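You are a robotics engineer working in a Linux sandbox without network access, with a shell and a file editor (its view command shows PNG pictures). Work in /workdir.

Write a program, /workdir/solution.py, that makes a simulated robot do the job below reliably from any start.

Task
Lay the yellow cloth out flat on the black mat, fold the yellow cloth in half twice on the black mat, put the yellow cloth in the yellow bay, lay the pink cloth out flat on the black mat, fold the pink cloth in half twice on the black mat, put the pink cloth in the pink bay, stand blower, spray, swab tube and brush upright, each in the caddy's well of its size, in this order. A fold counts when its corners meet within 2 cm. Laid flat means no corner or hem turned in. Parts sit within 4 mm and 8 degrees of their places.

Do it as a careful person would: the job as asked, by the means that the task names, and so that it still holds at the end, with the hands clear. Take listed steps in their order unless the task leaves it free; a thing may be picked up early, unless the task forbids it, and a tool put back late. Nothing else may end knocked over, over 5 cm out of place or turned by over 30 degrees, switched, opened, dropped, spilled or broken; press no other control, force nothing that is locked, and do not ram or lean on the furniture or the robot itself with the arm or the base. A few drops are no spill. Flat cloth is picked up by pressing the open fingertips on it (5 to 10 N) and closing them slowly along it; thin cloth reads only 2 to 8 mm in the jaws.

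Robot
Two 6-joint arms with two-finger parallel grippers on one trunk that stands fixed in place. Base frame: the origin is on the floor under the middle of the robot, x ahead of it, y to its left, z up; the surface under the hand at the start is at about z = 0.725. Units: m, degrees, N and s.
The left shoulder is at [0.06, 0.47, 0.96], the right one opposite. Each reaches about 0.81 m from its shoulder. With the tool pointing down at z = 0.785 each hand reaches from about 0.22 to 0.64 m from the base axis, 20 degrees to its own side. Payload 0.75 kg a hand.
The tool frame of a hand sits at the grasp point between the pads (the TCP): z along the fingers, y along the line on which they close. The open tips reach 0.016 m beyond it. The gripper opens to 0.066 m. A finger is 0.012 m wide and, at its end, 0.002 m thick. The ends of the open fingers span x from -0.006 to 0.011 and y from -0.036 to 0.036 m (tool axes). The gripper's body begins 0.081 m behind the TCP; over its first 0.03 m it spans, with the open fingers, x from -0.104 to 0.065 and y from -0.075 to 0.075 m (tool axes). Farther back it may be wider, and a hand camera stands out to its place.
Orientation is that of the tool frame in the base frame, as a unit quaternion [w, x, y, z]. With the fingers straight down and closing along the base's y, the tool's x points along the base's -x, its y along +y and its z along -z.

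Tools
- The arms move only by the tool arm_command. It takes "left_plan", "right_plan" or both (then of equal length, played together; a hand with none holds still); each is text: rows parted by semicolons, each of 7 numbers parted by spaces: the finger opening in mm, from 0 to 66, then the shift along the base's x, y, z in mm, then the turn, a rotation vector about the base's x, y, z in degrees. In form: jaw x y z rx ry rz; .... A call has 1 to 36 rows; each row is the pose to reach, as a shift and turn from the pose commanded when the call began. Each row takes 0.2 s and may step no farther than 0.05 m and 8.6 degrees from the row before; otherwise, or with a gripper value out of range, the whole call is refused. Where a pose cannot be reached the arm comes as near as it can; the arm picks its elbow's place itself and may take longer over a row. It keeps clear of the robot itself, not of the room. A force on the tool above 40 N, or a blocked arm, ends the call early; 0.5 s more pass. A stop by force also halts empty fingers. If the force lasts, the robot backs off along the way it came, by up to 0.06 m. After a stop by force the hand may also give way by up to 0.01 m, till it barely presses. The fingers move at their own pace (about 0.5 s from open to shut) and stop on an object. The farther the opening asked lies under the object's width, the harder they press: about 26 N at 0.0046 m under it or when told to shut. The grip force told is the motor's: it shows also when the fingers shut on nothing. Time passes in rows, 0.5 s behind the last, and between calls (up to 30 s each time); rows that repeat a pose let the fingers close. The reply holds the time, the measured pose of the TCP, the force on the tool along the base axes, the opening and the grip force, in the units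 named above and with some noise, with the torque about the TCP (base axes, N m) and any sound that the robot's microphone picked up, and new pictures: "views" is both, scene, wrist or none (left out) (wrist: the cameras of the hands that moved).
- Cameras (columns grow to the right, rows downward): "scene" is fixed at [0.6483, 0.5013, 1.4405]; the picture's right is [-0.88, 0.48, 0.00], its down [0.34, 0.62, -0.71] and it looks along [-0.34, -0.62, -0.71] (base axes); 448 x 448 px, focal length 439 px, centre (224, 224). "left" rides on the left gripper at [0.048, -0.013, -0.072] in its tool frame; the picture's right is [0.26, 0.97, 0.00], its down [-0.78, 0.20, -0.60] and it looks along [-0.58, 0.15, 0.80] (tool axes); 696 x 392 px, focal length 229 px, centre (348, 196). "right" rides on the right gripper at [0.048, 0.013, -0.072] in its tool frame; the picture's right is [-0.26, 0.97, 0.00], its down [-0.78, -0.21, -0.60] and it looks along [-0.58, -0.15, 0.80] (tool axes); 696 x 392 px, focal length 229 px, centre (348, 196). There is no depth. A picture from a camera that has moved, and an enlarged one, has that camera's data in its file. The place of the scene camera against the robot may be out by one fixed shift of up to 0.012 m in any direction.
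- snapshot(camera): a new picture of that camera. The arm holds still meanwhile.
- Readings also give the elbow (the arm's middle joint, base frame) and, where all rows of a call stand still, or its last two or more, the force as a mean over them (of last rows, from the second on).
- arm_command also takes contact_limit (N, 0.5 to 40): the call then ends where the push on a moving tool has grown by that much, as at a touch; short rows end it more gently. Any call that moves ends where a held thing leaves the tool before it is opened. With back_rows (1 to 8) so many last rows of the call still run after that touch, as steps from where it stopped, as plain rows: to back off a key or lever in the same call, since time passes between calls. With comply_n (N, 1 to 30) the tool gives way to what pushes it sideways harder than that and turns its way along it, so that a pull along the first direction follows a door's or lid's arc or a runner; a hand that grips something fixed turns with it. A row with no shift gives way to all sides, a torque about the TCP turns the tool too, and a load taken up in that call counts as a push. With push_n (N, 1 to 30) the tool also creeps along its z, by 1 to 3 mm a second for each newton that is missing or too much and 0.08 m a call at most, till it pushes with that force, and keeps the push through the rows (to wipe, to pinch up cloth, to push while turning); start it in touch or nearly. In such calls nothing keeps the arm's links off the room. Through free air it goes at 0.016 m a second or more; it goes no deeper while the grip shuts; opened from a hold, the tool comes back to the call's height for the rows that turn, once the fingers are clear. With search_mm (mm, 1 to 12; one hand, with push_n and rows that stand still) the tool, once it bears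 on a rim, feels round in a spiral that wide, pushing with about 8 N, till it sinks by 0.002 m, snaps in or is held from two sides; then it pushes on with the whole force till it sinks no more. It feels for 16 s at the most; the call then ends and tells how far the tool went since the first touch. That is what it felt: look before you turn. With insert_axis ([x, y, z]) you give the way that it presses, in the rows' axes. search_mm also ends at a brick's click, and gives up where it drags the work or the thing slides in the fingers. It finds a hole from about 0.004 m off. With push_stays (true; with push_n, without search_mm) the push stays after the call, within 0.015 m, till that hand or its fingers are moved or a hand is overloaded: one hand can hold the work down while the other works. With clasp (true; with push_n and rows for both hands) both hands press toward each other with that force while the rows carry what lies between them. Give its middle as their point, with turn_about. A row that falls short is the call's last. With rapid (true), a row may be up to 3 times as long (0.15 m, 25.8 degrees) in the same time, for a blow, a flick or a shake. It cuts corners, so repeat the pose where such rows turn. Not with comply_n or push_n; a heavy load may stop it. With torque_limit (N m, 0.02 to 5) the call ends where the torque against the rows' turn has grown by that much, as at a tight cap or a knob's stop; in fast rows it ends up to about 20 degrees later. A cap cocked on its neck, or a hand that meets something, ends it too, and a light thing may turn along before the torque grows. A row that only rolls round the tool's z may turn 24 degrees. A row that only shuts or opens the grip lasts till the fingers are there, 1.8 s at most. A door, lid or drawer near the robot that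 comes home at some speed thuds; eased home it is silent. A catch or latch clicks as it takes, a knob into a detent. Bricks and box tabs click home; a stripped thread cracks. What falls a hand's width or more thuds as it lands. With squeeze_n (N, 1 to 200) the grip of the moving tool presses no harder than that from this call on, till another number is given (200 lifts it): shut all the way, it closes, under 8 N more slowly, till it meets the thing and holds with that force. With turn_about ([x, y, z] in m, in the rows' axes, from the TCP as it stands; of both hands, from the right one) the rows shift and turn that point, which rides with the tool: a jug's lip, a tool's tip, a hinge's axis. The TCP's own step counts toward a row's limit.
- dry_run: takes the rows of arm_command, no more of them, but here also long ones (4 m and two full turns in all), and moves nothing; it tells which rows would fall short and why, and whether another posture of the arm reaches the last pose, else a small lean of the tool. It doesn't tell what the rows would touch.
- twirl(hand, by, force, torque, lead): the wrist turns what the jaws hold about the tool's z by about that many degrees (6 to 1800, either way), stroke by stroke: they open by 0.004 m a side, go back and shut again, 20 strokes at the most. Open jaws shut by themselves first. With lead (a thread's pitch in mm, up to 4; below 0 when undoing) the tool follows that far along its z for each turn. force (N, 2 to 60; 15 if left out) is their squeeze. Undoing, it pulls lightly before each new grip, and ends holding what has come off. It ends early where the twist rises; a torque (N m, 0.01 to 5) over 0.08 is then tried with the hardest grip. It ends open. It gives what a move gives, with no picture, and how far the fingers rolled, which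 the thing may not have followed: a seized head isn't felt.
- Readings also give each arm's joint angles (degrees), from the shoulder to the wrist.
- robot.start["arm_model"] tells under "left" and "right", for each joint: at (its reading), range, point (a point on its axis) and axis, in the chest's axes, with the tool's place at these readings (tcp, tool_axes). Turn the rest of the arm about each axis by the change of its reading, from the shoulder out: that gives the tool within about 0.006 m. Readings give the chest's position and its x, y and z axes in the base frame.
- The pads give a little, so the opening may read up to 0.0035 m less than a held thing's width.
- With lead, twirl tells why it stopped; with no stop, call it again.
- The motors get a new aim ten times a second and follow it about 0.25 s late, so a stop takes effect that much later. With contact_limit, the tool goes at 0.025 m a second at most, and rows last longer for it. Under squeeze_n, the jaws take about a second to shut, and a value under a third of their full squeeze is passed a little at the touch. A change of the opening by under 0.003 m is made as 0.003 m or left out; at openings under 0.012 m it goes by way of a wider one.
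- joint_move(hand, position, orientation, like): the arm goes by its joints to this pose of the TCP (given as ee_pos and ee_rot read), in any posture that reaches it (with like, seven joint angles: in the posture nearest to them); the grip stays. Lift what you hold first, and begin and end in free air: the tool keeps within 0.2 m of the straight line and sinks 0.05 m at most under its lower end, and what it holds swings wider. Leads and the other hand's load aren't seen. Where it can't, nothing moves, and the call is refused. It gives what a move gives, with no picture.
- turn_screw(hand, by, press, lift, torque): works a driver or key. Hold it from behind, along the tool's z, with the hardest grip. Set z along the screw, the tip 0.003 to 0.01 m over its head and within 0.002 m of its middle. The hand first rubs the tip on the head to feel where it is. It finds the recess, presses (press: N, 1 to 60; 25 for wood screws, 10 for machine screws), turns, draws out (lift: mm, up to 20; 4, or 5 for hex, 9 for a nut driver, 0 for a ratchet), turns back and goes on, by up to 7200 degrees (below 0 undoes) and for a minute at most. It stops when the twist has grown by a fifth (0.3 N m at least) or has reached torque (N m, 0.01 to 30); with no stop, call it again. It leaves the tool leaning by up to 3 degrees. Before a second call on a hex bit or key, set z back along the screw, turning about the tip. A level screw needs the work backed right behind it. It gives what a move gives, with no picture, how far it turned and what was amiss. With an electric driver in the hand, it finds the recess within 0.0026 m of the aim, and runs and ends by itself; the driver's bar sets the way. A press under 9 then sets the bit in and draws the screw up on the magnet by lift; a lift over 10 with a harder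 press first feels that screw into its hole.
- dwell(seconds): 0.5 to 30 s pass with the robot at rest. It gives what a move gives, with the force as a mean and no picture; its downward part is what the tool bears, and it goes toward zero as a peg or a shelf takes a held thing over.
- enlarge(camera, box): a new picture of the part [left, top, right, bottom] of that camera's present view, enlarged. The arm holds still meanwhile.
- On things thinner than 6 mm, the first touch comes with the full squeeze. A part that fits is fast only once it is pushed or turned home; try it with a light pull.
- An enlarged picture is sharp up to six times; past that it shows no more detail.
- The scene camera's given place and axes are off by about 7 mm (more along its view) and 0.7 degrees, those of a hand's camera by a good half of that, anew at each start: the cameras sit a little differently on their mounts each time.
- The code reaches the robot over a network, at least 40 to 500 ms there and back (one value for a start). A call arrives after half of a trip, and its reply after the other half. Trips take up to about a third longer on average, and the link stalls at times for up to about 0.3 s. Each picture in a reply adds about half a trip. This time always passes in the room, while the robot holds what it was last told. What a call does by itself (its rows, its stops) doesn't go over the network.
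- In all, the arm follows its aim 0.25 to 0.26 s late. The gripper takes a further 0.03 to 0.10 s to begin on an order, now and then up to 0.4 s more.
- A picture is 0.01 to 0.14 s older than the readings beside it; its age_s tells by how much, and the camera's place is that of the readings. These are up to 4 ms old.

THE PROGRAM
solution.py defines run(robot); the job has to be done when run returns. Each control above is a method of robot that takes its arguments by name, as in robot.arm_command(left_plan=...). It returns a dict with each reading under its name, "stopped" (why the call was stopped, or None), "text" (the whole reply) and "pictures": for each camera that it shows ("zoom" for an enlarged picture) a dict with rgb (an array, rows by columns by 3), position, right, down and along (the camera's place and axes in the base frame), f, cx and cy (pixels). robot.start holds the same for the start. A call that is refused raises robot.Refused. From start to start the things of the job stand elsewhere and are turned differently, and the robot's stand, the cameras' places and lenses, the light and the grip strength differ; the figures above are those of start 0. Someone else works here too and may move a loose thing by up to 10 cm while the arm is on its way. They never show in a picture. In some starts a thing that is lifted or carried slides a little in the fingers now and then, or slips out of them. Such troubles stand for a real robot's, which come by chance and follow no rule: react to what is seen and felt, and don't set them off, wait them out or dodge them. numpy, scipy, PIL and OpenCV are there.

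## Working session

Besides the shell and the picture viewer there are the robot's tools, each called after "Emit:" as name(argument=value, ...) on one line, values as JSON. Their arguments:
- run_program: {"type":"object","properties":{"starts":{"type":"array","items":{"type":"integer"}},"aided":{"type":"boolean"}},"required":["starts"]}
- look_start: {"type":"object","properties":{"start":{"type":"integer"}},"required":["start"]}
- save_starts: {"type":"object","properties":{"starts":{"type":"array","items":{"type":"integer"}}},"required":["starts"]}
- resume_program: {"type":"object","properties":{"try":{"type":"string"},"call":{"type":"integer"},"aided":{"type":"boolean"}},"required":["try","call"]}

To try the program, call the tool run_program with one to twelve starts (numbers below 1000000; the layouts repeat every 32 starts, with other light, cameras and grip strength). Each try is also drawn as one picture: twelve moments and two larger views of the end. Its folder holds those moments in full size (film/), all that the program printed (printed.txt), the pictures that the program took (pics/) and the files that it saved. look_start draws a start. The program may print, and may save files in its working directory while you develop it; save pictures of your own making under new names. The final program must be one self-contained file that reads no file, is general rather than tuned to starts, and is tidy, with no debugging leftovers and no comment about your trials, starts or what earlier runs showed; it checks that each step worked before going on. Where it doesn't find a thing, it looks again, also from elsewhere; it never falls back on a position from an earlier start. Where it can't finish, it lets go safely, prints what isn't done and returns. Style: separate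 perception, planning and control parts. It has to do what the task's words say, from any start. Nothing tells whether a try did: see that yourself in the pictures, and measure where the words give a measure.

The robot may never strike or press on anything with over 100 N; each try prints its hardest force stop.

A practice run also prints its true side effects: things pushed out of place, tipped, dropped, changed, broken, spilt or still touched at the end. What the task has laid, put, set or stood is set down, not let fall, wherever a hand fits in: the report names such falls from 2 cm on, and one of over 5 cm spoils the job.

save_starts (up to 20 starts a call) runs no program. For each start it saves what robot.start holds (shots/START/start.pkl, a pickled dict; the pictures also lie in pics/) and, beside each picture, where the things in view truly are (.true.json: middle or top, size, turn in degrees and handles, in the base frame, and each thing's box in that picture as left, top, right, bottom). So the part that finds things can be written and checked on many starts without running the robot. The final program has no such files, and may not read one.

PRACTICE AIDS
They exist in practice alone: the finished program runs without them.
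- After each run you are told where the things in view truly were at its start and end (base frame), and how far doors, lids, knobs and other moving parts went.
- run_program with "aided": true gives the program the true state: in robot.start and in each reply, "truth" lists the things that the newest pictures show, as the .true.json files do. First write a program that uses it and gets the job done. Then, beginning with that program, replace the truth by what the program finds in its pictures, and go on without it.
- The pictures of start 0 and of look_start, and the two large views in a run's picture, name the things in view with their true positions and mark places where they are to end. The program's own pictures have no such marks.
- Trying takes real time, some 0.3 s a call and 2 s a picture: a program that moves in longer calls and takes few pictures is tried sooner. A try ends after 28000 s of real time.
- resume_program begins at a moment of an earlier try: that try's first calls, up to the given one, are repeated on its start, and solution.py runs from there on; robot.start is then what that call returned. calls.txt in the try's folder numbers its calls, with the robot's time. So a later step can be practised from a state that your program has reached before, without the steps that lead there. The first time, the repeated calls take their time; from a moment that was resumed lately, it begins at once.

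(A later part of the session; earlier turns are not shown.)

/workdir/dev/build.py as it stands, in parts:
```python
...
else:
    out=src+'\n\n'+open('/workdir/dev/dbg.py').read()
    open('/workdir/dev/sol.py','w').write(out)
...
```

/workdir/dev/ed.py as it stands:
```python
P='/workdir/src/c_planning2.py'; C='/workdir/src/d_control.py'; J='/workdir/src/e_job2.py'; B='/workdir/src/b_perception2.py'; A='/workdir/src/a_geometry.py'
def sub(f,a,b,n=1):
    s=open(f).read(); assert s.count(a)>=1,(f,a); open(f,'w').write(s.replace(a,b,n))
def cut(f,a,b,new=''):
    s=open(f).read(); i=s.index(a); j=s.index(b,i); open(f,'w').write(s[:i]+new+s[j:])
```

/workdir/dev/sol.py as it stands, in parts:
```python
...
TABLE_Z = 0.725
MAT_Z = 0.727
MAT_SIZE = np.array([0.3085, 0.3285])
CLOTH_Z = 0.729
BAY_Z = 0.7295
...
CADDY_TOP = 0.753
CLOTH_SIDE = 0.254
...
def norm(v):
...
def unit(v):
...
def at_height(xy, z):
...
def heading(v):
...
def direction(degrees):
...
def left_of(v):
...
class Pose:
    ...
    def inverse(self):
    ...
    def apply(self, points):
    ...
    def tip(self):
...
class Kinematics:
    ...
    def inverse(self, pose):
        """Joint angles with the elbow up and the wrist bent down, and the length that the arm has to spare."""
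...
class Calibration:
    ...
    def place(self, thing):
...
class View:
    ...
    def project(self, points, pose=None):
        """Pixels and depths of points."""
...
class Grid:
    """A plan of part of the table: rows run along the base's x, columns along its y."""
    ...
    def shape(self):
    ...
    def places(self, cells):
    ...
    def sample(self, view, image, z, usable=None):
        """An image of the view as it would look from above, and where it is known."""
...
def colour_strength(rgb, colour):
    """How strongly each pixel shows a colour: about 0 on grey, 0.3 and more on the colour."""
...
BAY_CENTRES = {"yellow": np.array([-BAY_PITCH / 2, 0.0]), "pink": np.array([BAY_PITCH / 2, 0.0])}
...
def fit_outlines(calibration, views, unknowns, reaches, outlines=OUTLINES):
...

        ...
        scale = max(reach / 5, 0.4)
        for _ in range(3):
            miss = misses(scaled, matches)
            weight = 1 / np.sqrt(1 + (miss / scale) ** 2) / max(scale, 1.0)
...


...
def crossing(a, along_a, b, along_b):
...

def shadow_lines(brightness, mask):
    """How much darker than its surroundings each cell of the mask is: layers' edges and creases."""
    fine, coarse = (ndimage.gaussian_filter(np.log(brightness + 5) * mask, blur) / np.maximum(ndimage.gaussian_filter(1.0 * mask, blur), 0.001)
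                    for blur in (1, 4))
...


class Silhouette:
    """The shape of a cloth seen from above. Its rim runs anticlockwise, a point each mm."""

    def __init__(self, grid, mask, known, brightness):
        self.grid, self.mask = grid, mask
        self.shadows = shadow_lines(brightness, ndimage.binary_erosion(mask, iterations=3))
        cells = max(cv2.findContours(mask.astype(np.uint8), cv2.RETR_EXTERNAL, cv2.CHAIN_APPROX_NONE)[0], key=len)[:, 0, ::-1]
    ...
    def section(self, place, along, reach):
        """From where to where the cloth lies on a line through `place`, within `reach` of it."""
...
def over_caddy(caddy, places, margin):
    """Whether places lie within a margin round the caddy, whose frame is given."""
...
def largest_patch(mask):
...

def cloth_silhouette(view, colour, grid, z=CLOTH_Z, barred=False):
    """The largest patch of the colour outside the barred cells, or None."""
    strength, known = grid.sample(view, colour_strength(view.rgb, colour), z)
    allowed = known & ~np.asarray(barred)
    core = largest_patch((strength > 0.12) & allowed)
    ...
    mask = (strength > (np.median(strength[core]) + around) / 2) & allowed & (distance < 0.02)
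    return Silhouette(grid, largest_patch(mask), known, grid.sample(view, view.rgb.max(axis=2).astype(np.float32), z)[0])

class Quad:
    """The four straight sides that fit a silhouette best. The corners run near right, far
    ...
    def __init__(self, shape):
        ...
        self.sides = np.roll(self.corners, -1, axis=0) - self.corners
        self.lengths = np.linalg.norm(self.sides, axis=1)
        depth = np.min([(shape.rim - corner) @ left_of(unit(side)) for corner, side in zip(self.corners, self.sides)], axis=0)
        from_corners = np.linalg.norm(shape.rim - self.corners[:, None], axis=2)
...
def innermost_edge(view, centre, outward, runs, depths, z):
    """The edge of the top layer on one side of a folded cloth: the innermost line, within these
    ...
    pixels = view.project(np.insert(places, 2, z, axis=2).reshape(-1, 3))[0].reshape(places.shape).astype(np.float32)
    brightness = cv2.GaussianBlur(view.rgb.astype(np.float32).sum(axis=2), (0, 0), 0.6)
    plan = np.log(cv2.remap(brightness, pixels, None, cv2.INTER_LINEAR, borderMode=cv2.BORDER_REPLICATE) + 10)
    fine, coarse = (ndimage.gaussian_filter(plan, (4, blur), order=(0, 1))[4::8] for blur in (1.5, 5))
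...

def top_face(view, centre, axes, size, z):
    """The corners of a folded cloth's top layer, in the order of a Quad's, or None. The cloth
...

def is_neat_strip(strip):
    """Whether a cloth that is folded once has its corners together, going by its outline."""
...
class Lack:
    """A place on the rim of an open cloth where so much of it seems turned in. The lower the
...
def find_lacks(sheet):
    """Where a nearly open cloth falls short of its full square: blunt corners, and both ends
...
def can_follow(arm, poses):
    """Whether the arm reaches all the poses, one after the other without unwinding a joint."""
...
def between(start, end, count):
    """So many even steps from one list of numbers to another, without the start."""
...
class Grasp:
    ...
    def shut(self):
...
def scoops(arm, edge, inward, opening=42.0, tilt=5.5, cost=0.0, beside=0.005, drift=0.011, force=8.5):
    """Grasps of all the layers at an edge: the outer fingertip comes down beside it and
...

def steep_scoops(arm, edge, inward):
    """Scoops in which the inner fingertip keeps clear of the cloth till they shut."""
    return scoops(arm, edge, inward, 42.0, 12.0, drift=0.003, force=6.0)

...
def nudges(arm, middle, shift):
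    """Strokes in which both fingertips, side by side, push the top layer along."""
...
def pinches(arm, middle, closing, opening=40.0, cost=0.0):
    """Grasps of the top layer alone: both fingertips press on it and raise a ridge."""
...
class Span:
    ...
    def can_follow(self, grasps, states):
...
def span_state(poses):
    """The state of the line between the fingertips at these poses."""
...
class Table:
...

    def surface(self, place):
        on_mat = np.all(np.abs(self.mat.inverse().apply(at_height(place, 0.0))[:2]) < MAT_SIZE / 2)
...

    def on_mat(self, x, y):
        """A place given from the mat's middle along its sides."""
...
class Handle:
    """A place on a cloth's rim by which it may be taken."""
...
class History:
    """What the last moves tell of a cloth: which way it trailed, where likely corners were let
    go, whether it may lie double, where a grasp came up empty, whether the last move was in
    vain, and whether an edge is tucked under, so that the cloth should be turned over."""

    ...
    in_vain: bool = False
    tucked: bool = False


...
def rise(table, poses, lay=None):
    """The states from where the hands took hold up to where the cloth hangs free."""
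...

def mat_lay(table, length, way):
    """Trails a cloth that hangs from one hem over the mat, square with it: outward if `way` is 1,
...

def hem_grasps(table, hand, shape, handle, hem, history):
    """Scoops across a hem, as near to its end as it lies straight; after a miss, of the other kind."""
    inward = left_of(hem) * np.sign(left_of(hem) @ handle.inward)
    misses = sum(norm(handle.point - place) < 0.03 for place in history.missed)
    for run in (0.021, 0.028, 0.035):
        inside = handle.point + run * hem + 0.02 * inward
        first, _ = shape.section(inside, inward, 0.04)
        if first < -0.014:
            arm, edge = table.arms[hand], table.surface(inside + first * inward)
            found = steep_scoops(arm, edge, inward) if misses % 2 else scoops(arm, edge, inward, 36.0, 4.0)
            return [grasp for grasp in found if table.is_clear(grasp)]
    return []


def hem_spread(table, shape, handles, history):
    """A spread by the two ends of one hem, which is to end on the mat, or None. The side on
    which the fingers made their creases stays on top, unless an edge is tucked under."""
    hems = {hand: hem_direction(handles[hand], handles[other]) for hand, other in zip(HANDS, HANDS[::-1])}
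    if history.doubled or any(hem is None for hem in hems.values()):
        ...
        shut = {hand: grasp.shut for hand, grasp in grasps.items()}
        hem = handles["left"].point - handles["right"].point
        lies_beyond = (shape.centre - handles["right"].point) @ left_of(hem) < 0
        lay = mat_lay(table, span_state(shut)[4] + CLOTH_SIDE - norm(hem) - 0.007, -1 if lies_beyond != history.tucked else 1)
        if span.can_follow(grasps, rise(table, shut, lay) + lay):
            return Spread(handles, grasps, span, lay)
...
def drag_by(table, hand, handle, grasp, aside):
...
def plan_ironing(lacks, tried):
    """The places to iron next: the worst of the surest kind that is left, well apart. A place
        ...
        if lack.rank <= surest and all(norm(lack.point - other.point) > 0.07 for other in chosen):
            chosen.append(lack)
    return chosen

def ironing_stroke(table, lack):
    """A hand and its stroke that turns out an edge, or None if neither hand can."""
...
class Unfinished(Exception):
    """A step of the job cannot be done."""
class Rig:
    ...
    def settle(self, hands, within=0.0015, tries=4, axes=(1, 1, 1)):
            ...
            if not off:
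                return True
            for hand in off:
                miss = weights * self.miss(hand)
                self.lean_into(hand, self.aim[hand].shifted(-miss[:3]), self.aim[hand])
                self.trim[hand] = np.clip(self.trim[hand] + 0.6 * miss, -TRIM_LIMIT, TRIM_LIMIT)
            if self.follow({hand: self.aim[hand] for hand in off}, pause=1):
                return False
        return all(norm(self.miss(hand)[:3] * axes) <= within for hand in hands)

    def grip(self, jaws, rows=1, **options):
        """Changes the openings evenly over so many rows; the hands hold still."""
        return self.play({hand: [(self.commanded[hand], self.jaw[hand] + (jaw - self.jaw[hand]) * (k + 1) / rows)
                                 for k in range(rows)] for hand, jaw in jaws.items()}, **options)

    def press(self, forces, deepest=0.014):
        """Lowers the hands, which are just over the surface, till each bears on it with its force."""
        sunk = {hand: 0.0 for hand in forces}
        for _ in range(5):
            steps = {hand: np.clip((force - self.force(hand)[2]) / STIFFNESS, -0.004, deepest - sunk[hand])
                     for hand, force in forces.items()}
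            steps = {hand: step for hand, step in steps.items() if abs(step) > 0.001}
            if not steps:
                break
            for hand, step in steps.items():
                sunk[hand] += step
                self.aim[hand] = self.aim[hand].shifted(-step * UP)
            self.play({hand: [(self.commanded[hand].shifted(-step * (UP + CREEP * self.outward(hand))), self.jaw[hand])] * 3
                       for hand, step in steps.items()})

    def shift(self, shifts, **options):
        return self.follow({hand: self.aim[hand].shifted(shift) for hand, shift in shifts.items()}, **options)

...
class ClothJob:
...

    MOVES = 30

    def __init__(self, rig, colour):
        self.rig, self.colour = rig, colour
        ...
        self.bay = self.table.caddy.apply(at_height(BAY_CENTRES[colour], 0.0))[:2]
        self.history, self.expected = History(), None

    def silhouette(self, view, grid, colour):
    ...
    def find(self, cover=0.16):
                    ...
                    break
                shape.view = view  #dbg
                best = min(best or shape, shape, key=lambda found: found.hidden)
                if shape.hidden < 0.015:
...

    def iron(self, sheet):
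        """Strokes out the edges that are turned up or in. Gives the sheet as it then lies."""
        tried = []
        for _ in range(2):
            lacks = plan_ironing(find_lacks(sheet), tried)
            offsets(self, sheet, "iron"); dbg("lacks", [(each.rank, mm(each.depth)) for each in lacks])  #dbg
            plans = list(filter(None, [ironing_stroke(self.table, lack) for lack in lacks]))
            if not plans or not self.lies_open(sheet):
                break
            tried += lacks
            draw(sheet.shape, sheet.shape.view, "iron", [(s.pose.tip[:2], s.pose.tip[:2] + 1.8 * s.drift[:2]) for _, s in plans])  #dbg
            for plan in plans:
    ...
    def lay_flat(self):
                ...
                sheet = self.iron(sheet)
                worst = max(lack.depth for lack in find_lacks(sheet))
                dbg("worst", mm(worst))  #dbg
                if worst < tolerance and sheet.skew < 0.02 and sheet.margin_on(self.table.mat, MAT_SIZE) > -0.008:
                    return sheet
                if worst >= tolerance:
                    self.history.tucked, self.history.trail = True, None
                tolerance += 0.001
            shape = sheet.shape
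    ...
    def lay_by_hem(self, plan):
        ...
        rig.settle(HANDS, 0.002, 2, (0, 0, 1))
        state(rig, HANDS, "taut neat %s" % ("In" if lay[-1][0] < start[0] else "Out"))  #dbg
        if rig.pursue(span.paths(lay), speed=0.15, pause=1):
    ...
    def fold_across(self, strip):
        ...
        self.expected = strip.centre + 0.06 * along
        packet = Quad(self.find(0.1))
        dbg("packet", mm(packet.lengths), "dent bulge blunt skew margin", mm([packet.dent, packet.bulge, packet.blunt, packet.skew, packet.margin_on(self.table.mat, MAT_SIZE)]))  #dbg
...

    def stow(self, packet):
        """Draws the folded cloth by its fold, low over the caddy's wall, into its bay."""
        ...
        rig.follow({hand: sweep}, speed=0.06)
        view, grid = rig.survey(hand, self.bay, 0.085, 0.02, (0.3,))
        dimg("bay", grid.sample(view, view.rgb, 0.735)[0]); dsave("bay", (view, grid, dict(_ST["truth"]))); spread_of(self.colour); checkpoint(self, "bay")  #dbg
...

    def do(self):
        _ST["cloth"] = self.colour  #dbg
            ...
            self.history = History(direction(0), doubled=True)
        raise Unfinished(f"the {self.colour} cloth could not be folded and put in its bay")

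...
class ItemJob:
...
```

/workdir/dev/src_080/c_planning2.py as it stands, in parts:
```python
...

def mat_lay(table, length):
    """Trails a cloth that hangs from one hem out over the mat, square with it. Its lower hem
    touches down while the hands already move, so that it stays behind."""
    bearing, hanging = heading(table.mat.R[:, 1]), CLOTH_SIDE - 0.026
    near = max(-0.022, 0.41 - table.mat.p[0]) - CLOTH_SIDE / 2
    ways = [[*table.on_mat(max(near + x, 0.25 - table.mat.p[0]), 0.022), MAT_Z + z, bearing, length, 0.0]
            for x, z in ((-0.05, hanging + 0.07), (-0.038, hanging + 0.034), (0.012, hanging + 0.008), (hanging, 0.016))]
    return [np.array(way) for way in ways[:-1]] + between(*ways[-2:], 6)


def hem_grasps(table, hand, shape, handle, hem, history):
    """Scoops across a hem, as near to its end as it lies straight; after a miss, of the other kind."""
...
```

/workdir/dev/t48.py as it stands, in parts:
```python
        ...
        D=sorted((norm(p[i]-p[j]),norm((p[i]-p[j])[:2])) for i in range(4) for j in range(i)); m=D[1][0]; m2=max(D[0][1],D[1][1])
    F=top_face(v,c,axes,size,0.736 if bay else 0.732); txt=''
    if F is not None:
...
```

```bash
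cd /workdir && grep -h "real time" runs/084*/dbg.txt runs/048*/dbg.txt runs/076*/dbg.txt; cat > dev/t50.py <<'E'
import sys,glob,pickle
import numpy as np
for d in sys.argv[1:]:
    L=pickle.load(open(glob.glob('/workdir/runs/'+d+'/log.pkl')[0],'rb')); t=0; out=[]
    for n,name,k,r,dt in L:
        tt=r.get('time',t); z=min(r.get('left_ee_pos',[0,0,9])[2],r.get('right_ee_pos',[0,0,9])[2])
        out.append('%d%s:%.1f/%.1f'%(n,name[0],tt-t,dt)); t=tt
    print(' '.join(out))
E
python3 dev/t50.py 084_start1111
```

```text
[346 668s] real time 1479 cpu 21
[310 619s] real time 1218 cpu 19
[372 601s] real time 1347 cpu 33
[353 632s] real time 1377 cpu 27
[371 620s] real time 1429 cpu 21
[302 606s] real time 1251 cpu 18
[349 600s] real time 1362 cpu 24
[388 630s] real time 1450 cpu 23
[371 624s] real time 1369 cpu 23
[337 604s] real time 1274 cpu 22
[369 617s] real time 1468 cpu 24
[386 655s] real time 1466 cpu 24
[165 234s] real time 299 cpu 20
[41 65s] real time 89 cpu 9
[164 244s] real time 301 cpu 18
[163 258s] real time 316 cpu 17
[154 210s] real time 265 cpu 18
[161 238s] real time 296 cpu 18
[324 581s] real time 1484 cpu 20
[337 592s] real time 1407 cpu 20
[302 584s] real time 1467 cpu 21
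[347 603s] real time 1541 cpu 21
[349 592s] real time 1535 cpu 20
[382 624s] real time 1504 cpu 22
[344 613s] real time 1513 cpu 21
[358 598s] real time 1479 cpu 22
[359 600s] real time 1408 cpu 21
[325 613s] real time 1510 cpu 20
[314 602s] real time 1495 cpu 20
[380 648s] real time 1552 cpu 21
1a:3.2/2.6 2s:0.0/1.0 3a:3.3/2.6 4s:0.0/1.0 5a:2.3/1.8 6s:0.0/2.3 7a:2.4/1.7 8s:0.0/1.0 9a:2.2/2.0 10s:0.0/1.0 11a:1.8/1.5 12s:0.0/1.2 13a:2.3/2.1 14s:0.0/1.0 15a:2.4/2.3 16s:0.0/0.9 17a:2.3/2.0 18s:0.0/1.3 19a:2.7/2.3 20s:0.0/0.9 21a:3.0/2.6 22a:3.2/3.5 23s:0.0/1.0 24a:2.2/2.2 25s:0.0/1.5 26a:2.4/2.1 27s:0.0/0.9 28a:2.2/2.0 29s:0.0/1.0 30a:1.9/1.8 31s:0.0/1.5 32a:2.0/2.0 33s:0.0/1.0 34a:2.4/2.1 35s:0.0/1.1 36a:2.4/2.3 37s:0.0/1.1 38a:2.6/2.5 39s:0.0/0.9 40a:3.2/3.1 41a:10.4/7.6 42s:0.0/1.2 43a:3.0/2.9 44e:0.0/1.0 45a:4.8/5.0 46a:2.0/5.3 47a:1.1/3.4 48a:1.0/3.5 49a:1.0/3.1 50a:1.7/7.4 51a:1.2/5.4 52a:1.2/5.9 53a:1.3/5.7 54a:1.8/10.1 55a:1.3/6.8 56a:3.1/15.9 57a:1.0/5.7 58a:1.0/4.9 59a:1.8/7.8 60a:1.0/4.1 61a:1.8/8.1 62a:3.9/19.8 63a:1.0/4.1 64a:1.7/5.2 65a:5.0/5.4 66e:0.0/1.1 67a:3.7/3.2 68a:2.1/4.3 69a:1.0/3.1 70a:1.1/3.1 71a:1.6/5.4 72a:1.2/4.7 73a:1.3/4.1 74a:1.8/8.7 75a:1.2/5.7 76a:2.6/11.9 77a:1.1/4.1 78a:1.2/4.5 79a:1.0/3.9 80a:1.0/3.5 81a:1.9/6.7 82a:3.8/21.1 83a:1.1/4.4 84a:1.6/2.8 85a:3.6/3.2 86e:0.0/1.0 87a:3.5/3.0 88a:1.9/2.0 89a:1.0/1.0 90a:1.0/1.1 91a:1.8/4.3 92a:1.2/4.4 93a:1.3/4.2 94a:1.2/5.6 95a:1.2/3.9 96a:1.8/7.8 97a:1.3/4.2 98a:3.4/15.0 99a:1.1/5.2 100a:1.0/3.5 101a:3.7/12.2 102a:1.0/2.5 103a:1.1/2.8 104a:1.4/2.9 105a:1.0/1.9 106a:1.7/2.1 107a:1.2/2.9 108a:1.3/3.6 109a:1.2/3.6 110a:2.5/7.8 111a:1.7/3.6 112a:4.1/4.5 113e:0.0/1.0 114a:2.1/2.3 115e:0.0/1.0 116a:3.9/3.6 117a:1.3/1.7 118a:1.0/1.1 119a:1.5/2.8 120a:1.2/3.7 121a:1.2/3.2 122a:2.4/7.5 123a:1.3/2.7 124a:1.9/1.8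 125a:1.2/1.8 126a:1.4/3.0 127a:1.3/3.6 128a:1.2/3.4 129a:1.2/3.4 130a:1.2/4.2 131a:1.2/4.2 132a:2.5/9.4 133a:1.2/4.9 134a:3.5/4.1 135a:1.2/1.2 136a:1.0/1.1 137a:2.2/5.0 138a:1.2/3.9 139a:1.2/4.0 140a:2.4/6.6 141a:1.3/2.4 142a:3.4/3.6 143a:1.2/1.4 144a:1.1/0.9 145a:1.6/3.4 146a:1.2/3.9 147a:2.5/11.4 148a:1.2/3.4 149a:3.0/3.5 150e:0.0/1.3 151a:4.4/4.9 152a:1.2/1.4 153a:1.0/1.1 154a:1.8/3.1 155a:1.8/5.1 156a:2.4/10.8 157a:1.3/4.1 158a:3.7/4.1 159a:1.2/1.2 160a:1.0/0.9 161a:1.5/2.9 162a:1.2/2.5 163a:2.4/6.8 164a:1.2/2.5 165a:1.7/1.4 166a:1.2/1.0 167a:2.0/3.6 168a:1.2/3.3 169a:2.5/6.5 170a:1.2/3.4 171a:3.5/3.1 172a:1.2/1.1 173a:1.9/3.0 174a:1.2/2.9 175a:2.5/6.6 176a:1.3/3.2 177a:3.5/3.3 178a:1.2/1.6 179a:2.0/4.5 180a:1.2/3.7 181a:2.5/8.3 182a:1.4/3.2 183a:3.0/2.4 184e:0.0/1.0 185a:3.9/3.6 186a:1.8/1.7 187a:1.0/1.4 188a:1.7/2.7 189a:1.2/2.8 190a:1.2/3.1 191a:1.9/6.7 192a:1.2/3.3 193a:3.8/8.8 194a:1.1/2.5 195a:1.0/2.4 196a:3.7/9.0 197a:1.0/2.6 198a:1.1/1.9 199a:1.4/1.3 200a:1.0/0.9 201a:1.7/2.5 202a:1.2/2.5 203a:1.2/2.8 204a:1.3/2.8 205a:1.2/2.3 206a:2.4/5.5 207a:1.6/2.8 208a:4.2/3.0 209e:0.0/1.2 210a:2.1/1.7 211e:0.0/0.9 212a:4.2/3.6 213a:1.2/1.3 214a:1.1/1.3 215a:2.0/3.3 216a:1.2/2.3 217a:2.5/4.6 218a:1.2/2.0 219a:3.9/2.9 220e:0.0/1.2 221a:2.2/1.5 222e:0.0/2.2 223a:4.2/3.1 224a:1.8/1.5 225a:1.3/1.0 226a:1.0/0.8 227a:1.6/1.9 228a:1.3/2.7 229a:6.8/19.5 230a:3.8/13.5 231a:3.4/13.9 232a:1.1/3.2 233a:1.8/4.7 234a:1.4/2.1 235a:3.6/3.7 236e:0.0/1.1 237a:3.4/3.1 238a:1.2/1.2 239a:1.1/0.9 240a:1.0/1.6 241a:1.6/2.7 242a:1.3/3.1 243a:1.2/3.0 244a:1.2/2.9 245a:1.9/6.3 246a:3.8/15.5 247a:1.0/3.6 248a:1.0/4.1 249a:1.1/3.8 250a:1.1/3.6 251a:1.6/2.3 252a:1.1/1.6 253a:1.6/4.6 254a:1.3/4.2 255a:1.2/3.9 256a:1.2/4.2 257a:1.3/3.7 258a:1.2/3.9 259a:2.4/10.2 260a:1.3/3.6 261s:0.0/1.0 262a:4.0/3.2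 263a:1.3/1.2 264a:1.0/1.2 265a:1.8/3.6 266a:2.5/10.5 267a:1.2/3.2 268a:4.0/3.4 269e:0.0/1.0 270a:2.0/1.9 271a:1.2/1.3 272a:1.4/3.1 273a:1.2/3.5 274a:1.2/3.5 275a:1.3/3.6 276a:1.8/7.0 277a:6.8/26.6 278a:1.0/4.2 279a:1.0/3.9 280a:1.1/3.7 281a:2.2/5.0 282a:2.3/2.2 283e:0.0/1.1 284a:2.2/2.1 285a:1.3/1.2 286a:1.0/1.1 287a:1.4/2.9 288a:1.2/4.3 289a:1.2/4.7 290a:1.3/5.6 291a:1.2/5.0 292a:1.3/4.3 293a:1.6/6.7 294a:1.2/5.3 295a:2.9/2.3 296e:0.0/1.0 297a:1.8/1.6 298s:0.0/0.8 299a:2.8/2.1 300e:0.0/1.1 301a:2.9/2.3 302a:1.2/1.2 303a:1.0/1.3 304a:1.1/1.3 305a:1.4/2.6 306a:1.2/2.9 307a:1.2/3.2 308a:1.3/2.9 309a:1.8/6.2 310a:1.2/3.1 311a:4.9/14.5 312a:3.5/11.3 313a:1.0/3.0 314a:1.3/2.9 315a:5.3/3.9 316e:0.0/0.9 317a:3.3/2.5 318a:2.2/2.4 319a:1.1/2.0 320a:1.0/2.1 321a:1.8/3.9 322a:1.3/3.1 323a:1.2/2.9 324a:1.8/5.3 325a:1.3/3.3 326a:4.8/13.6 327a:1.1/2.5 328a:1.0/2.3 329a:3.6/12.0 330a:1.1/2.7 331a:1.2/1.9 332a:1.8/1.8 333a:1.1/1.3 334a:2.1/3.9 335a:1.8/4.0 336a:1.2/3.8 337a:1.2/3.5 338a:2.5/8.7 339a:1.9/4.3 340a:4.6/4.1 341e:0.0/1.0 342a:3.1/2.7 343a:1.3/1.4 344a:1.0/1.0 345a:1.4/3.1 346a:1.2/3.4 347a:2.5/7.0 348a:1.2/2.4 349a:1.5/1.4 350a:1.2/1.4 351a:1.2/1.1 352a:2.2/4.2 353a:1.2/3.6 354a:1.4/4.4 355a:2.4/7.1 356a:1.2/2.5 357a:4.0/3.3 358a:1.2/2.0 359a:1.1/2.6 360a:1.4/3.7 361a:1.2/3.0 362a:1.3/2.8 363a:2.4/7.3 364a:1.3/3.2 365a:3.6/3.6 366a:1.2/1.4 367a:1.0/1.1 368a:1.7/2.6 369a:1.2/3.0 370a:2.4/6.6 371a:1.2/2.2 372a:3.9/3.4 373a:1.2/1.4 374a:1.0/1.7 375a:1.7/3.0 376a:1.2/2.5 377a:1.2/2.8 378a:2.5/7.8 379a:1.2/2.3 380a:3.7/3.1 381a:1.2/1.0 382a:1.0/1.4 383a:1.5/1.9 384a:1.2/2.1 385a:2.4/4.4 386a:1.2/1.7
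```

```bash
cd /workdir && cp -r src dev/src_086 && cat > /tmp/e1.py <<'E'
exec(open('/workdir/dev/ed.py').read())
# 1 always outward
cut(P,'def mat_lay(table, length, way):','def hem_grasps','''def mat_lay(table, length):
    """Trails a cloth that hangs from one hem out over the mat, square with it. Its lower hem
    touches down while the hands already move, so that it stays behind."""
    bearing, hanging = heading(table.mat.R[:, 1]), CLOTH_SIDE - 0.026
    near = max(-0.02, 0.41 - table.mat.p[0]) - CLOTH_SIDE / 2
    states = [[*table.on_mat(max(near + x, 0.25 - table.mat.p[0]), 0.02), MAT_Z + z, bearing, length, 0.0]
              for x, z in ((-0.05, hanging + 0.07), (-0.038, hanging + 0.034), (0.012, hanging + 0.008), (hanging, 0.016))]
    return [np.array(state) for state in states[:-1]] + between(*states[-2:], 6)


''')
cut(P,'def hem_grasps','    hems = {hand: hem_direction','''def hem_grasps(table, hand, shape, handle, hem, history):
    """Scoops across a hem, as near to its end as it lies straight; after a miss, steep ones."""
    inward = left_of(hem) * np.sign(left_of(hem) @ handle.inward)
    steep = sum(norm(handle.point - place) < 0.03 for place in history.missed) % 2
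    for run, beside in itertools.product((0.021, 0.028, 0.035), (0.005, -0.004)):
        inside = handle.point + run * hem + 0.02 * inward
        first, _ = shape.section(inside, inward, 0.04)
        arm, edge = table.arms[hand], table.surface(inside + first * inward)
        found = steep_scoops(arm, edge, inward, beside) if steep else scoops(arm, edge, inward, 36.0, 4.0, beside=beside)
        if first < -0.014 and any(map(table.is_clear, found)):
            return list(filter(table.is_clear, found))
    return []


def hem_spread(table, shape, handles, history):
    """A spread by the two ends of one hem, which is to end on the mat, or None."""
''')
sub(P,'''def steep_scoops(arm, edge, inward):''','''def steep_scoops(arm, edge, inward, beside):''')
sub(P,'''42.0, 12.0, drift=0.003, force=6.0)''','''42.0, 12.0, beside=beside, drift=0.003, force=6.0)''')
cut(P,'        hem = handles["left"].point - handles["right"].point\n','        if span.can_follow(grasps, rise(table, shut, lay)','''        slack = CLOTH_SIDE - norm(handles["left"].point - handles["right"].point)
        lay = mat_lay(table, span_state(shut)[4] + slack - 0.007)
''')
sub(P,'''go, whether it may lie double, where a grasp came up empty, whether the last move was in
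    vain, and whether an edge is tucked under, so that the cloth should be turned over."""''','''go, whether it may lie double, where a grasp came up empty, and whether the last move was in vain."""''')
sub(P,'    tucked: bool = False\n','')
sub(J,'''"taut neat %s" % ("In" if lay[-1][0] < start[0] else "Out")''','"taut neat Out"')
sub(J,'''                if worst >= tolerance:
                    self.history.tucked, self.history.trail = True, None
''','')
# 5 mat edge
cut(P,'    def surface(self, place):','    def on_mat(','''    def off_mat(self, place):
        """How far a place lies outside the mat; below zero, inside it."""
        return float((np.abs(self.mat.inverse().apply(at_height(place, 0.0))[:2]) - MAT_SIZE / 2).max())

    def surface(self, place):
        return at_height(place, MAT_Z if self.off_mat(place) < 0 else TABLE_Z)

    def is_clear(self, grasp):
        """Whether the fingertips keep on the table and off the caddy and the other cloth, and
        do not run into the mat's edge as they shut."""
        end = self.off_mat(grasp.shut.tip)
        return not any(tip[0] < self.on_mat(-0.17, 0.0)[0] or over_caddy(self.caddy, tip, 0.015)
                       or (np.linalg.norm(self.other_cloth - tip, axis=1) < 0.018).any()
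                       or end < 0.004 and self.off_mat(tip) > max(-0.003, end + 0.004) for tip in grasp.fingertips)

''')
# 2 ironing economy
cut(J,'    def iron(self, sheet):','            tried += lacks','''    def iron(self, sheet):
        """Strokes out the edges that are turned up or in, while that promises to be enough.
        Gives the sheet as it then lies."""
        tried = []
        for hopeless in (0.038, 0.022):
            lacks = plan_ironing(find_lacks(sheet), tried)
            offsets(self, sheet, "iron"); dbg("lacks", [(each.rank, mm(each.depth)) for each in lacks])  #dbg
            plans = list(filter(None, [ironing_stroke(self.table, lack) for lack in lacks]))
            if not plans or not self.lies_open(sheet) or worst_lack(sheet) > hopeless:
                break
''')
sub(J,'''                worst = max(lack.depth for lack in find_lacks(sheet))
                dbg("worst", mm(worst))  #dbg
                if worst < tolerance and''','''                dbg("worst", mm(worst_lack(sheet)))  #dbg
                if worst_lack(sheet) < tolerance and''')
sub(P,'''            chosen.append(lack)
    return chosen''','''            chosen.append(lack)
    return chosen[:5]''')
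open(B,'a').write('''

def worst_lack(sheet):
    return max(lack.depth for lack in find_lacks(sheet))
''')
# 3 packet check
sub(B,'''    def __init__(self, grid, mask, known, brightness):
        self.grid, self.mask = grid, mask
        self.shadows = shadow_lines(brightness, ndimage.binary_erosion(mask, iterations=3))''','''    def __init__(self, view, grid, mask):
        self.view, self.grid, self.mask = view, grid, mask
        light, known = grid.sample(view, view.rgb.max(axis=2).astype(np.float32), CLOTH_Z)
        self.shadows = shadow_lines(light, ndimage.binary_erosion(mask, iterations=3))''')
sub(B,'def shadow_lines(brightness, mask):','def shadow_lines(light, mask):')
sub(B,'np.log(brightness + 5)','np.log(light + 5)')
sub(B,'def cloth_silhouette(view, colour, grid, z=CLOTH_Z, barred=False):','def cloth_silhouette(view, colour, grid, barred=False):')
sub(B,'colour_strength(view.rgb, colour), z)\n    allowed','colour_strength(view.rgb, colour), CLOTH_Z)\n    allowed')
sub(B,'Silhouette(grid, largest_patch(mask), known, grid.sample(view, view.rgb.max(axis=2).astype(np.float32), z)[0])','Silhouette(view, grid, largest_patch(mask))')
sub(J,'                shape.view = view  #dbg\n','')
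sub(B,'''    brightness = cv2.GaussianBlur(view.rgb.astype(np.float32).sum(axis=2), (0, 0), 0.6)
    plan = np.log(cv2.remap(brightness, pixels''','''    light = cv2.GaussianBlur(view.rgb.astype(np.float32).sum(axis=2), (0, 0), 0.6)
    plan = np.log(cv2.remap(light, pixels''')
cut(B,'def top_face(','def is_neat_strip','''def top_face(view, centre, axes, z):
    """The corners of the top layer of a cloth that is folded twice, in the order of a Quad's, or None."""
    edges = [innermost_edge(view, centre, way * axes[axis], (-0.045, 0.045), (0.02, 0.087), z)
             for axis, way in ((1, -1), (0, 1), (1, 1), (0, -1))]
    return np.array([crossing(*edges[k - 1], *edges[k]) for k in range(4)]) if all(edges) else None


def side_lengths(corners):
    return np.linalg.norm(np.roll(corners, -1, axis=0) - corners, axis=1)


class Packet(Quad):
    """A cloth that lies folded twice on the mat, its four corners at the far left."""

    def __init__(self, shape):
        super().__init__(shape)
        self.face = top_face(shape.view, self.centre, [self.inward(3), self.inward(0)], MAT_Z + 0.005)

    def is_compact(self, leeway):
        """Whether no layer sticks out."""
        return self.face is not None and self.lengths.max() < 0.1395 + leeway

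    def is_neat(self, leeway):
        """Whether, besides, the top layer is of full size and reaches to the open corner."""
        return (self.is_compact(leeway) and side_lengths(self.face).min() > 0.116 - leeway
                and norm(self.corners[2] - self.face[2]) < 0.017 + leeway)


def shows_colour(view, colour, places, z):
    """The share of these places at which the view shows the colour."""
    pixels = view.project(np.insert(places, 2, z, axis=1))[0]
    return float(np.mean(ndimage.map_coordinates(colour_strength(view.rgb, colour), pixels.T[::-1], order=1) > 0.12))


def stowed_face(view, colour, bay, caddy):
    """The top face of a folded cloth that fills its bay and lies nowhere on the walls, or None."""
    axes = caddy.R[:2, :2].T
    square = np.array([(x, y) for x, y in itertools.product(np.linspace(-1, 1, 21), repeat=2) if max(abs(x), abs(y)) == 1]) @ axes
    if shows_colour(view, colour, bay + 0.035 * square, BAY_Z) < 0.9 or shows_colour(view, colour, bay + 0.09 * square, CADDY_TOP) > 0.03:
        return None
    return top_face(view, bay, axes, BAY_Z + 0.0065)


def heap_in_bay(view, colour, bay):
    """The place in a bay that lies deepest inside the colour, or None if only its frame shows."""
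    grid = Grid(bay - 0.066, bay + 0.066, 0.001)
    strength, known = grid.sample(view, colour_strength(view.rgb, colour), BAY_Z + 0.005)
    depth = ndimage.distance_transform_edt(np.pad((strength > 0.12) & known, 1))[1:-1, 1:-1] * grid.step
    return grid.places(np.unravel_index(depth.argmax(), depth.shape)) if depth.max() > 0.02 else None


''')
sub(B,'''        self.lengths = np.linalg.norm(self.sides, axis=1)
''','''        self.lengths = side_lengths(self.corners)
''')
cut(J,'        packet = Quad(self.find(0.1))','    def stow(','''        return self.inspect_packet()

    def inspect_packet(self):
        """The twice folded cloth if it is neat, or gets so once its top corner is stroked out; else None."""
        packet = Packet(self.find(0.1))
        report_packet(self, packet)  #dbg
        if packet.is_compact(self.leeway) and not packet.is_neat(self.leeway):
            lack = packet.corners[2] - packet.face[2]
            self.stroke_out(ironing_stroke(self.table, Lack(packet.face[2] - 0.008 * unit(packet.inward(0) + packet.inward(3)), unit(lack), norm(lack), 0)))
            packet = Packet(self.find(0.1))
            report_packet(self, packet)  #dbg
        return packet if packet.is_neat(self.leeway) else None

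''')
cut(J,'        view, grid = rig.survey(hand, self.bay, 0.085','    def do(self):','''        return True

    def view_of_bay(self):
        return self.rig.survey("right", self.bay, 0.085, 0.02, (0.3,))[0]

    def even_out(self):
        """Pushes back the top layer, which slips in the stowing. Gives whether the cloth then lies well in its bay."""
        caddy = self.table.caddy
        for tries_left in (2, 1, 0):
            view = self.view_of_bay()
            face = stowed_face(view, self.colour, self.bay, caddy)
            report_bay(self, view, face)  #dbg
            if face is None:
                return False
            lengths = side_lengths(face)
            strokes = evening_nudges(self.rig.kinematics["right"], lengths, self.bay, caddy)
            if not (tries_left and strokes):
                return bool(np.all(np.abs(lengths - CLOTH_SIDE / 2) < 0.014 + self.leeway))
            self.rig.nudge("right", strokes[0])

    def fetch(self):
        """Takes the cloth out of its bay again, if it lies there."""
        for _ in range(3):
            heap = heap_in_bay(self.view_of_bay(), self.colour, self.bay)
            plan = None if heap is None else plan_fetch(self.table, heap)
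            dbg("FETCH", heap, plan is not None)  #dbg
            if plan is None:
                return
            self.drag(plan)

''')
cut(J,'        for _ in range(3):\n            sheet = self.lay_flat()','        raise Unfinished(f"the {self.colour} cloth could not be folded','''        for attempt in range(self.ATTEMPTS):
            self.leeway = 0.001 * max(0, attempt - 2)
            sheet = self.lay_flat()
            checkpoint(self, "flat")  #dbg
            strip = self.fold_lengthwise(sheet)
            packet = strip and self.fold_across(strip)
            if packet and self.stow(packet) and self.even_out():
                dbg("STOWED", self.colour, attempt)  #dbg
                return
            self.history = History(direction(0), doubled=True)
            if packet:
                self.fetch()
''')
sub(J,'    MOVES = 30\n','    MOVES = 30\n    ATTEMPTS = 10\n')
sub(J,'self.history, self.expected = History(), None\n','self.history, self.expected, self.leeway = History(), None, 0.0\n')
open(P,'a').write('''

def evening_nudges(arm, lengths, bay, caddy):
    """Strokes that bring the top layer in a bay, whose sides have these lengths, out to its full width."""
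    shortfall = CLOTH_SIDE / 2 - min(lengths[1], (lengths[1] + lengths[3]) / 2)
    if not 0.006 < shortfall < 0.026:
        return []
    return nudges(arm, at_height(bay + caddy.R[:2, :2] @ [0.02, 0.012], BAY_Z + 0.005), min(shortfall, 0.018) * caddy.R[:2, 1])


def plan_fetch(table, heap):
    """A drag that lifts a cloth out of its bay by a place on top, or None."""
    grasps = pinches(table.arms["right"], at_height(heap, BAY_Z + 0.004), direction(0))
    return next(filter(None, (drag_by(table, "right", Handle(heap, direction(-90), 0.0), grasp, False) for grasp in grasps)), None)
''')
open('/workdir/dev/dbg.py','a').write('''def report_packet(job,p):
    dbg("packet", mm(p.lengths), 'face', None if p.face is None else (mm(side_lengths(p.face)), mm(p.corners[2]-p.face[2])), 'NEAT' if p.is_neat(job.leeway) else 'bad')
    show(p.shape, "packet", {}); offsets(job, p, "packet"); checkpoint(job, "packet")
def report_bay(job,view,face):
    grid=Grid(job.bay-0.105,job.bay+0.105,0.001); dbg('bay face',None if face is None else mm(side_lengths(face)))
    dimg("bay", grid.sample(view, view.rgb, 0.735)[0]); dsave("bay", (view, grid, dict(_ST["truth"]))); spread_of(job.colour); checkpoint(job, "bay")
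''')
E
python3 /tmp/e1.py && python3 dev/build.py lib && sed -i 's/top_face(v,c,axes,size,/top_face(v,c,axes,/' dev/t48.py && cat > dev/t51.py <<'E'
import sys,glob; sys.path.insert(0,'/workdir/dev')
from sol import *
for f in sorted(glob.glob('/workdir/runs/08*/d/*_bay.pkl')):
    v,g,T=dload(f); C=v.calibration.place('caddy'); c=(g.low+g.high)/2
    axes=C.R[:2,:2].T
    square = np.array([(x, y) for x, y in itertools.product(np.linspace(-1, 1, 21), repeat=2) if max(abs(x), abs(y)) == 1]) @ axes
    F=stowed_face(v,'yellow',c,C)
    print(f[14:],shows_colour(v,'yellow',c+0.035*square,BAY_Z),shows_colour(v,'yellow',c+0.09*square,CADDY_TOP),None if F is None else mm(side_lengths(F)),heap_in_bay(v,'yellow',c)-c, heap_in_bay(v,'pink',c+[0.168,0]))
for f in sorted(glob.glob('/workdir/runs/08[14]*/ck/*bay.pkl'))[::2]:
    job,n,T=dload(f)
    for col in BAY_CENTRES:
        bay=job.table.caddy.apply(at_height(BAY_CENTRES[col],0.0))[:2]
        print(f[14:],col,bay,[plan_fetch(job.table,bay+o) is not None for o in ([0,0],[0.04,-0.04],[-0.04,0.04])],len(evening_nudges(job.table.arms['right'],[.125,.112,.125,.112],bay,job.table.caddy)))
E
python3 dev/t51.py; grep -n "cloth_silhouette\|Silhouette(" src/*.py
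```

```text
081_start900/d/328_bay.pkl 1.0 0.0 [133.9, 112.1, 117.3, 103.4] [-0.007 -0.007] None
081_start904/d/255_bay.pkl 1.0 0.0 [129.8, 92.9, 127.6, 121.2] [-0.002 -0.002] None
081_start907/d/209_bay.pkl 1.0 0.0 [125.0, 118.6, 125.3, 120.9] [-0.002 -0.003] None
081_start910/d/244_bay.pkl 1.0 0.0 [112.1, 111.1, 114.9, 125.5] [ 0.002 -0.004] None
082_start805/d/190_bay.pkl 1.0 0.0 [127.4, 114.9, 118.5, 128.1] [-0.002  0.   ] None
083_start805/d/182_bay.pkl 1.0 0.0 [125.6, 117.9, 125.4, 125.9] [-0.003 -0.003] None
083_start805/d/191_bay.pkl 1.0 0.0 [124.5, 130.3, 123.6, 129.4] [-0.003  0.001] None
084_start1100/d/206_bay.pkl 1.0 0.0 [124.0, 110.3, 127.6, 108.7] [-0.009 -0.008] None
084_start1100/d/215_bay.pkl 1.0 0.0 [129.2, 118.8, 120.6, 123.8] [-0.008 -0.002] None
084_start1107/d/214_bay.pkl 1.0 0.0 [131.4, 127.2, 115.8, 130.9] [-0.002  0.002] None
084_start1107/d/226_bay.pkl 1.0 0.0 [127.4, 128.9, 124.9, 137.3] [-0.003  0.002] None
084_start1110/d/270_bay.pkl 1.0 0.0 [125.6, 114.7, 127.1, 113.8] [-0.004  0.002] None
084_start1110/d/283_bay.pkl 1.0 0.0 [122.1, 123.6, 126.9, 118.0] [-0.006  0.004] None
084_start1111/d/283_bay.pkl 1.0 0.0 [125.0, 121.8, 126.1, 121.5] [-0.005 -0.005] None
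084_start1111/d/296_bay.pkl 1.0 0.0 [124.6, 132.9, 123.2, 126.3] [-0.005 -0.005] None
081_start900/ck/328bay.pkl yellow [ 0.3983 -0.3723] [True, True, True] 6
081_start900/ck/328bay.pkl pink [ 0.5663 -0.3728] [True, True, True] 6
081_start907/ck/209bay.pkl yellow [ 0.3921 -0.3694] [True, True, True] 6
081_start907/ck/209bay.pkl pink [ 0.5601 -0.37  ] [True, True, True] 6
084_start1100/ck/206bay.pkl yellow [ 0.4039 -0.3665] [True, True, True] 6
084_start1100/ck/206bay.pkl pink [ 0.5719 -0.3645] [True, True, True] 6
084_start1110/ck/270bay.pkl yellow [ 0.3939 -0.3681] [True, True, True] 6
084_start1110/ck/270bay.pkl pink [ 0.5619 -0.3667] [True, True, True] 6
src/b_perception2.py:116:def cloth_silhouette(view, colour, grid, barred=False):
src/b_perception2.py:126:    return Silhouette(view, grid, largest_patch(mask))
src/e_job2.py:20:        return cloth_silhouette(view, colour, grid, barred=over_caddy(self.table.caddy, grid.points(0.0), 0.003))
```

```bash
cd /workdir && for d in runs/084_start1100 runs/084_start1107 runs/084_start1110 runs/084_start1111 runs/085* runs/086* runs/081_start90[047] runs/081_start910; do echo $d; grep -h "REL\|PAIRS" $d/dbg.txt | head -4 | cut -c1-110; done; cat dev/tr.py | head -40
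```

```text
runs/084_start1100
[163 315s] PAIRS [[2, -2, 3], [12, -14, 11]]
[181 346s] REL [[3, -3, 2], [-2, 14, 8], [-9, -19, 15]] max 34 [0.399, -0.021, 0.733] 0.754
[190 366s] REL [[3, -3, 2], [-3, 16, 10], [-2, -13, 18]] max 30 [0.4, -0.015, 0.733] 0.748
[206 397s] REL [[2, -3, 2], [-15, 11, 12], [-8, -15, 17]] max 27 [0.384, -0.375, 0.735] 0.757
runs/084_start1107
[169 273s] PAIRS [[2, 3, 4], [-11, -2, 2]]
[189 301s] REL [[10, -8, 1], [-1, 27, 4], [3, 10, 12]] max 37 [0.405, -0.01, 0.732] 0.748
[199 319s] REL [[9, -8, 1], [-2, 29, 6], [4, 16, 7]] max 39 [0.407, -0.009, 0.733] 0.747
[214 345s] REL [[-12, 11, 2], [-2, 14, 11], [-9, 27, 11]] max 31 [0.394, -0.378, 0.734] 0.749
runs/084_start1110
[228 381s] PAIRS [[-4, 1, 12], [-9, 5, 17]]
[248 410s] REL [[0, 2, 1], [-5, 4, 2], [-11, 2, 12]] max 16 [0.395, -0.018, 0.731] 0.744
[257 427s] REL [[0, 4, 1], [-2, 5, 2], [-8, 5, 9]] max 13 [0.398, -0.015, 0.731] 0.742
[270 449s] REL [[0, 2, 2], [-5, 2, 3], [5, -15, 7]] max 20 [0.39, -0.366, 0.733] 0.749
runs/084_start1111
[236 403s] PAIRS [[-1, 2, 6], [-7, 0, 22]]
[261 439s] REL [[3, -12, 0], [4, -9, 1], [-2, -11, 8]] max 14 [0.403, -0.015, 0.732] 0.745
[269 455s] REL [[0, -14, 0], [0, -11, 2], [-1, -9, 5]] max 14 [0.407, -0.011, 0.732] 0.746
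[283 480s] REL [[-2, 5, 4], [1, 3, 4], [2, -7, 7]] max 13 [0.392, -0.375, 0.733] 0.749
runs/085_start1107
[205 324s] REL [[3, 2, 2], [-2, 14, 9], [-9, 4, 19]] max 21 [0.401, -0.015, 0.732] 0.749
runs/086_start1107
[199 311s] REL [[3, 1, 2], [-7, 5, 10], [-5, -3, 14]] max 15 [0.401, -0.016, 0.732] 0.745
runs/081_start900
[283 495s] PAIRS [[4, 6, 6], [-2, 1, 16]]
[303 527s] REL [[1, 2, 10], [-1, 0, 11], [-4, -10, 20]] max 23 [0.398, -0.013, 0.732] 0.755
[313 546s] REL [[1, 1, 8], [-1, 0, 9], [-4, -6, 19]] max 20 [0.4, -0.01, 0.731] 0.75
[328 572s] REL [[-12, -9, 6], [0, 1, 10], [-5, -23, 14]] max 27 [0.386, -0.372, 0.734] 0.754
runs/081_start904
[207 394s] PAIRS [[0, 7, 9], [-6, 2, 12]]
[225 429s] REL [[-10, 13, 4], [-13, 16, 9], [-2, -8, 17]] max 28 [0.405, -0.019, 0.732] 0.749
[238 453s] REL [[-9, 11, 4], [-11, 14, 7], [0, -6, 13]] max 24 [0.409, -0.017, 0.732] 0.747
[255 483s] REL [[-6, 18, 2], [-9, 19, 7], [2, -8, 9]] max 29 [0.392, -0.377, 0.734] 0.749
runs/081_start907
[160 279s] PAIRS [[4, 0, 6], [13, 8, 6]]
[182 310s] REL [[2, 0, 3], [-27, -1, 8], [-4, 1, 10]] max 29 [0.392, -0.019, 0.732] 0.747
[192 328s] REL [[2, 0, 3], [-4, 2, 9], [-16, 4, 9]] max 19 [0.394, -0.019, 0.731] 0.745
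[209 356s] REL [[2, 1, 2], [-5, -4, 10], [-10, -3, 11]] max 16 [0.398, -0.373, 0.733] 0.747
runs/081_start910
[202 349s] PAIRS [[0, 11, 5], [-32, -8, 5]]
[221 378s] REL [[0, 11, 1], [-9, 3, 3], [-28, 1, 17]] max 34 [0.395, -0.065, 0.733] 0.761
[230 391s] REL [[3, 6, 1], [0, 12, 1], [-26, 2, 14]] max 32 [0.4, -0.063, 0.733] 0.76
[244 416s] REL [[0, 9, 1], [0, 5, 3], [-11, -13, 17]] max 29 [0.396, -0.426, 0.734] 0.754
"""tr.py RUN: one token per move"""
import sys,glob,re
import numpy as np
def xy(x):
    c=np.array([[0,0,0]]+eval(re.search(r'(\[\[.*\]\]) max',x).group(1))); return max(np.linalg.norm((a-b)[:2]) for a in c for b in c)
for r in sorted(glob.glob('/workdir/runs/'+sys.argv[1]+'*')):
    out=[]
    for l in open(r+'/dbg.txt'):
        m=re.match(r'\[(\d+) (\d+)s\] (.*)',l)
        if not m: continue
        n,t,x=m.groups(); w=x.split()
        if w[0]=='see': out.append(f' {n}:{w[1][0]}{int(100*float(w[5] if len(w)>4 else w[3]))}')
        elif w[0]=='spread' and w[1]=='merit': out.append('>'+{'True':'H','False':'R'}.get(w[-1],w[-1][0].upper()))
        elif w[0]=='drag': out.append('>D')
        elif w[0]=='lacks': out.append('i'+','.join('%s/%.0f'%(a,float(b)) for a,b in re.findall(r'\((\d), ([\d.]+)\)',x)))
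        elif w[0]=='worst': out.append('=%.0f'%float(w[1]))
        elif w[0]=='MISSED': out.append('miss')
        elif w[0]=='ROOM': out.append('room')
        elif w[0]=='SET': out.append('setdown')
        elif w[0]=='STOP': out.append('!'+('left' if 'left the tool' in x else 'F' if 'force' in x.split('time')[0] else 'reach'))
        elif w[0]=='lifted': out.append('('+','.join(re.findall(r'\], ([\d.]+)\)',x))+')')
        elif w[0]=='taut': out.append({'True':'n','False':''}.get(w[2],w[2]))
        elif w[0]=='fold1': out.append('>FOLD1')
        elif w[0]=='lift2': out.append('>L'+w[4])
        elif w[0]=='PAIRS': out.append(x[5:].replace(' ',''))
        elif w[0]=='REL': out.append(' REL%d/'%xy(x)+re.search(r'max (\d+)',x).group(1))
        elif w[0] in('UNFINISHED','Traceback'): out.append(' '+w[0])
    print(r.split('start')[1],''.join(out))
```

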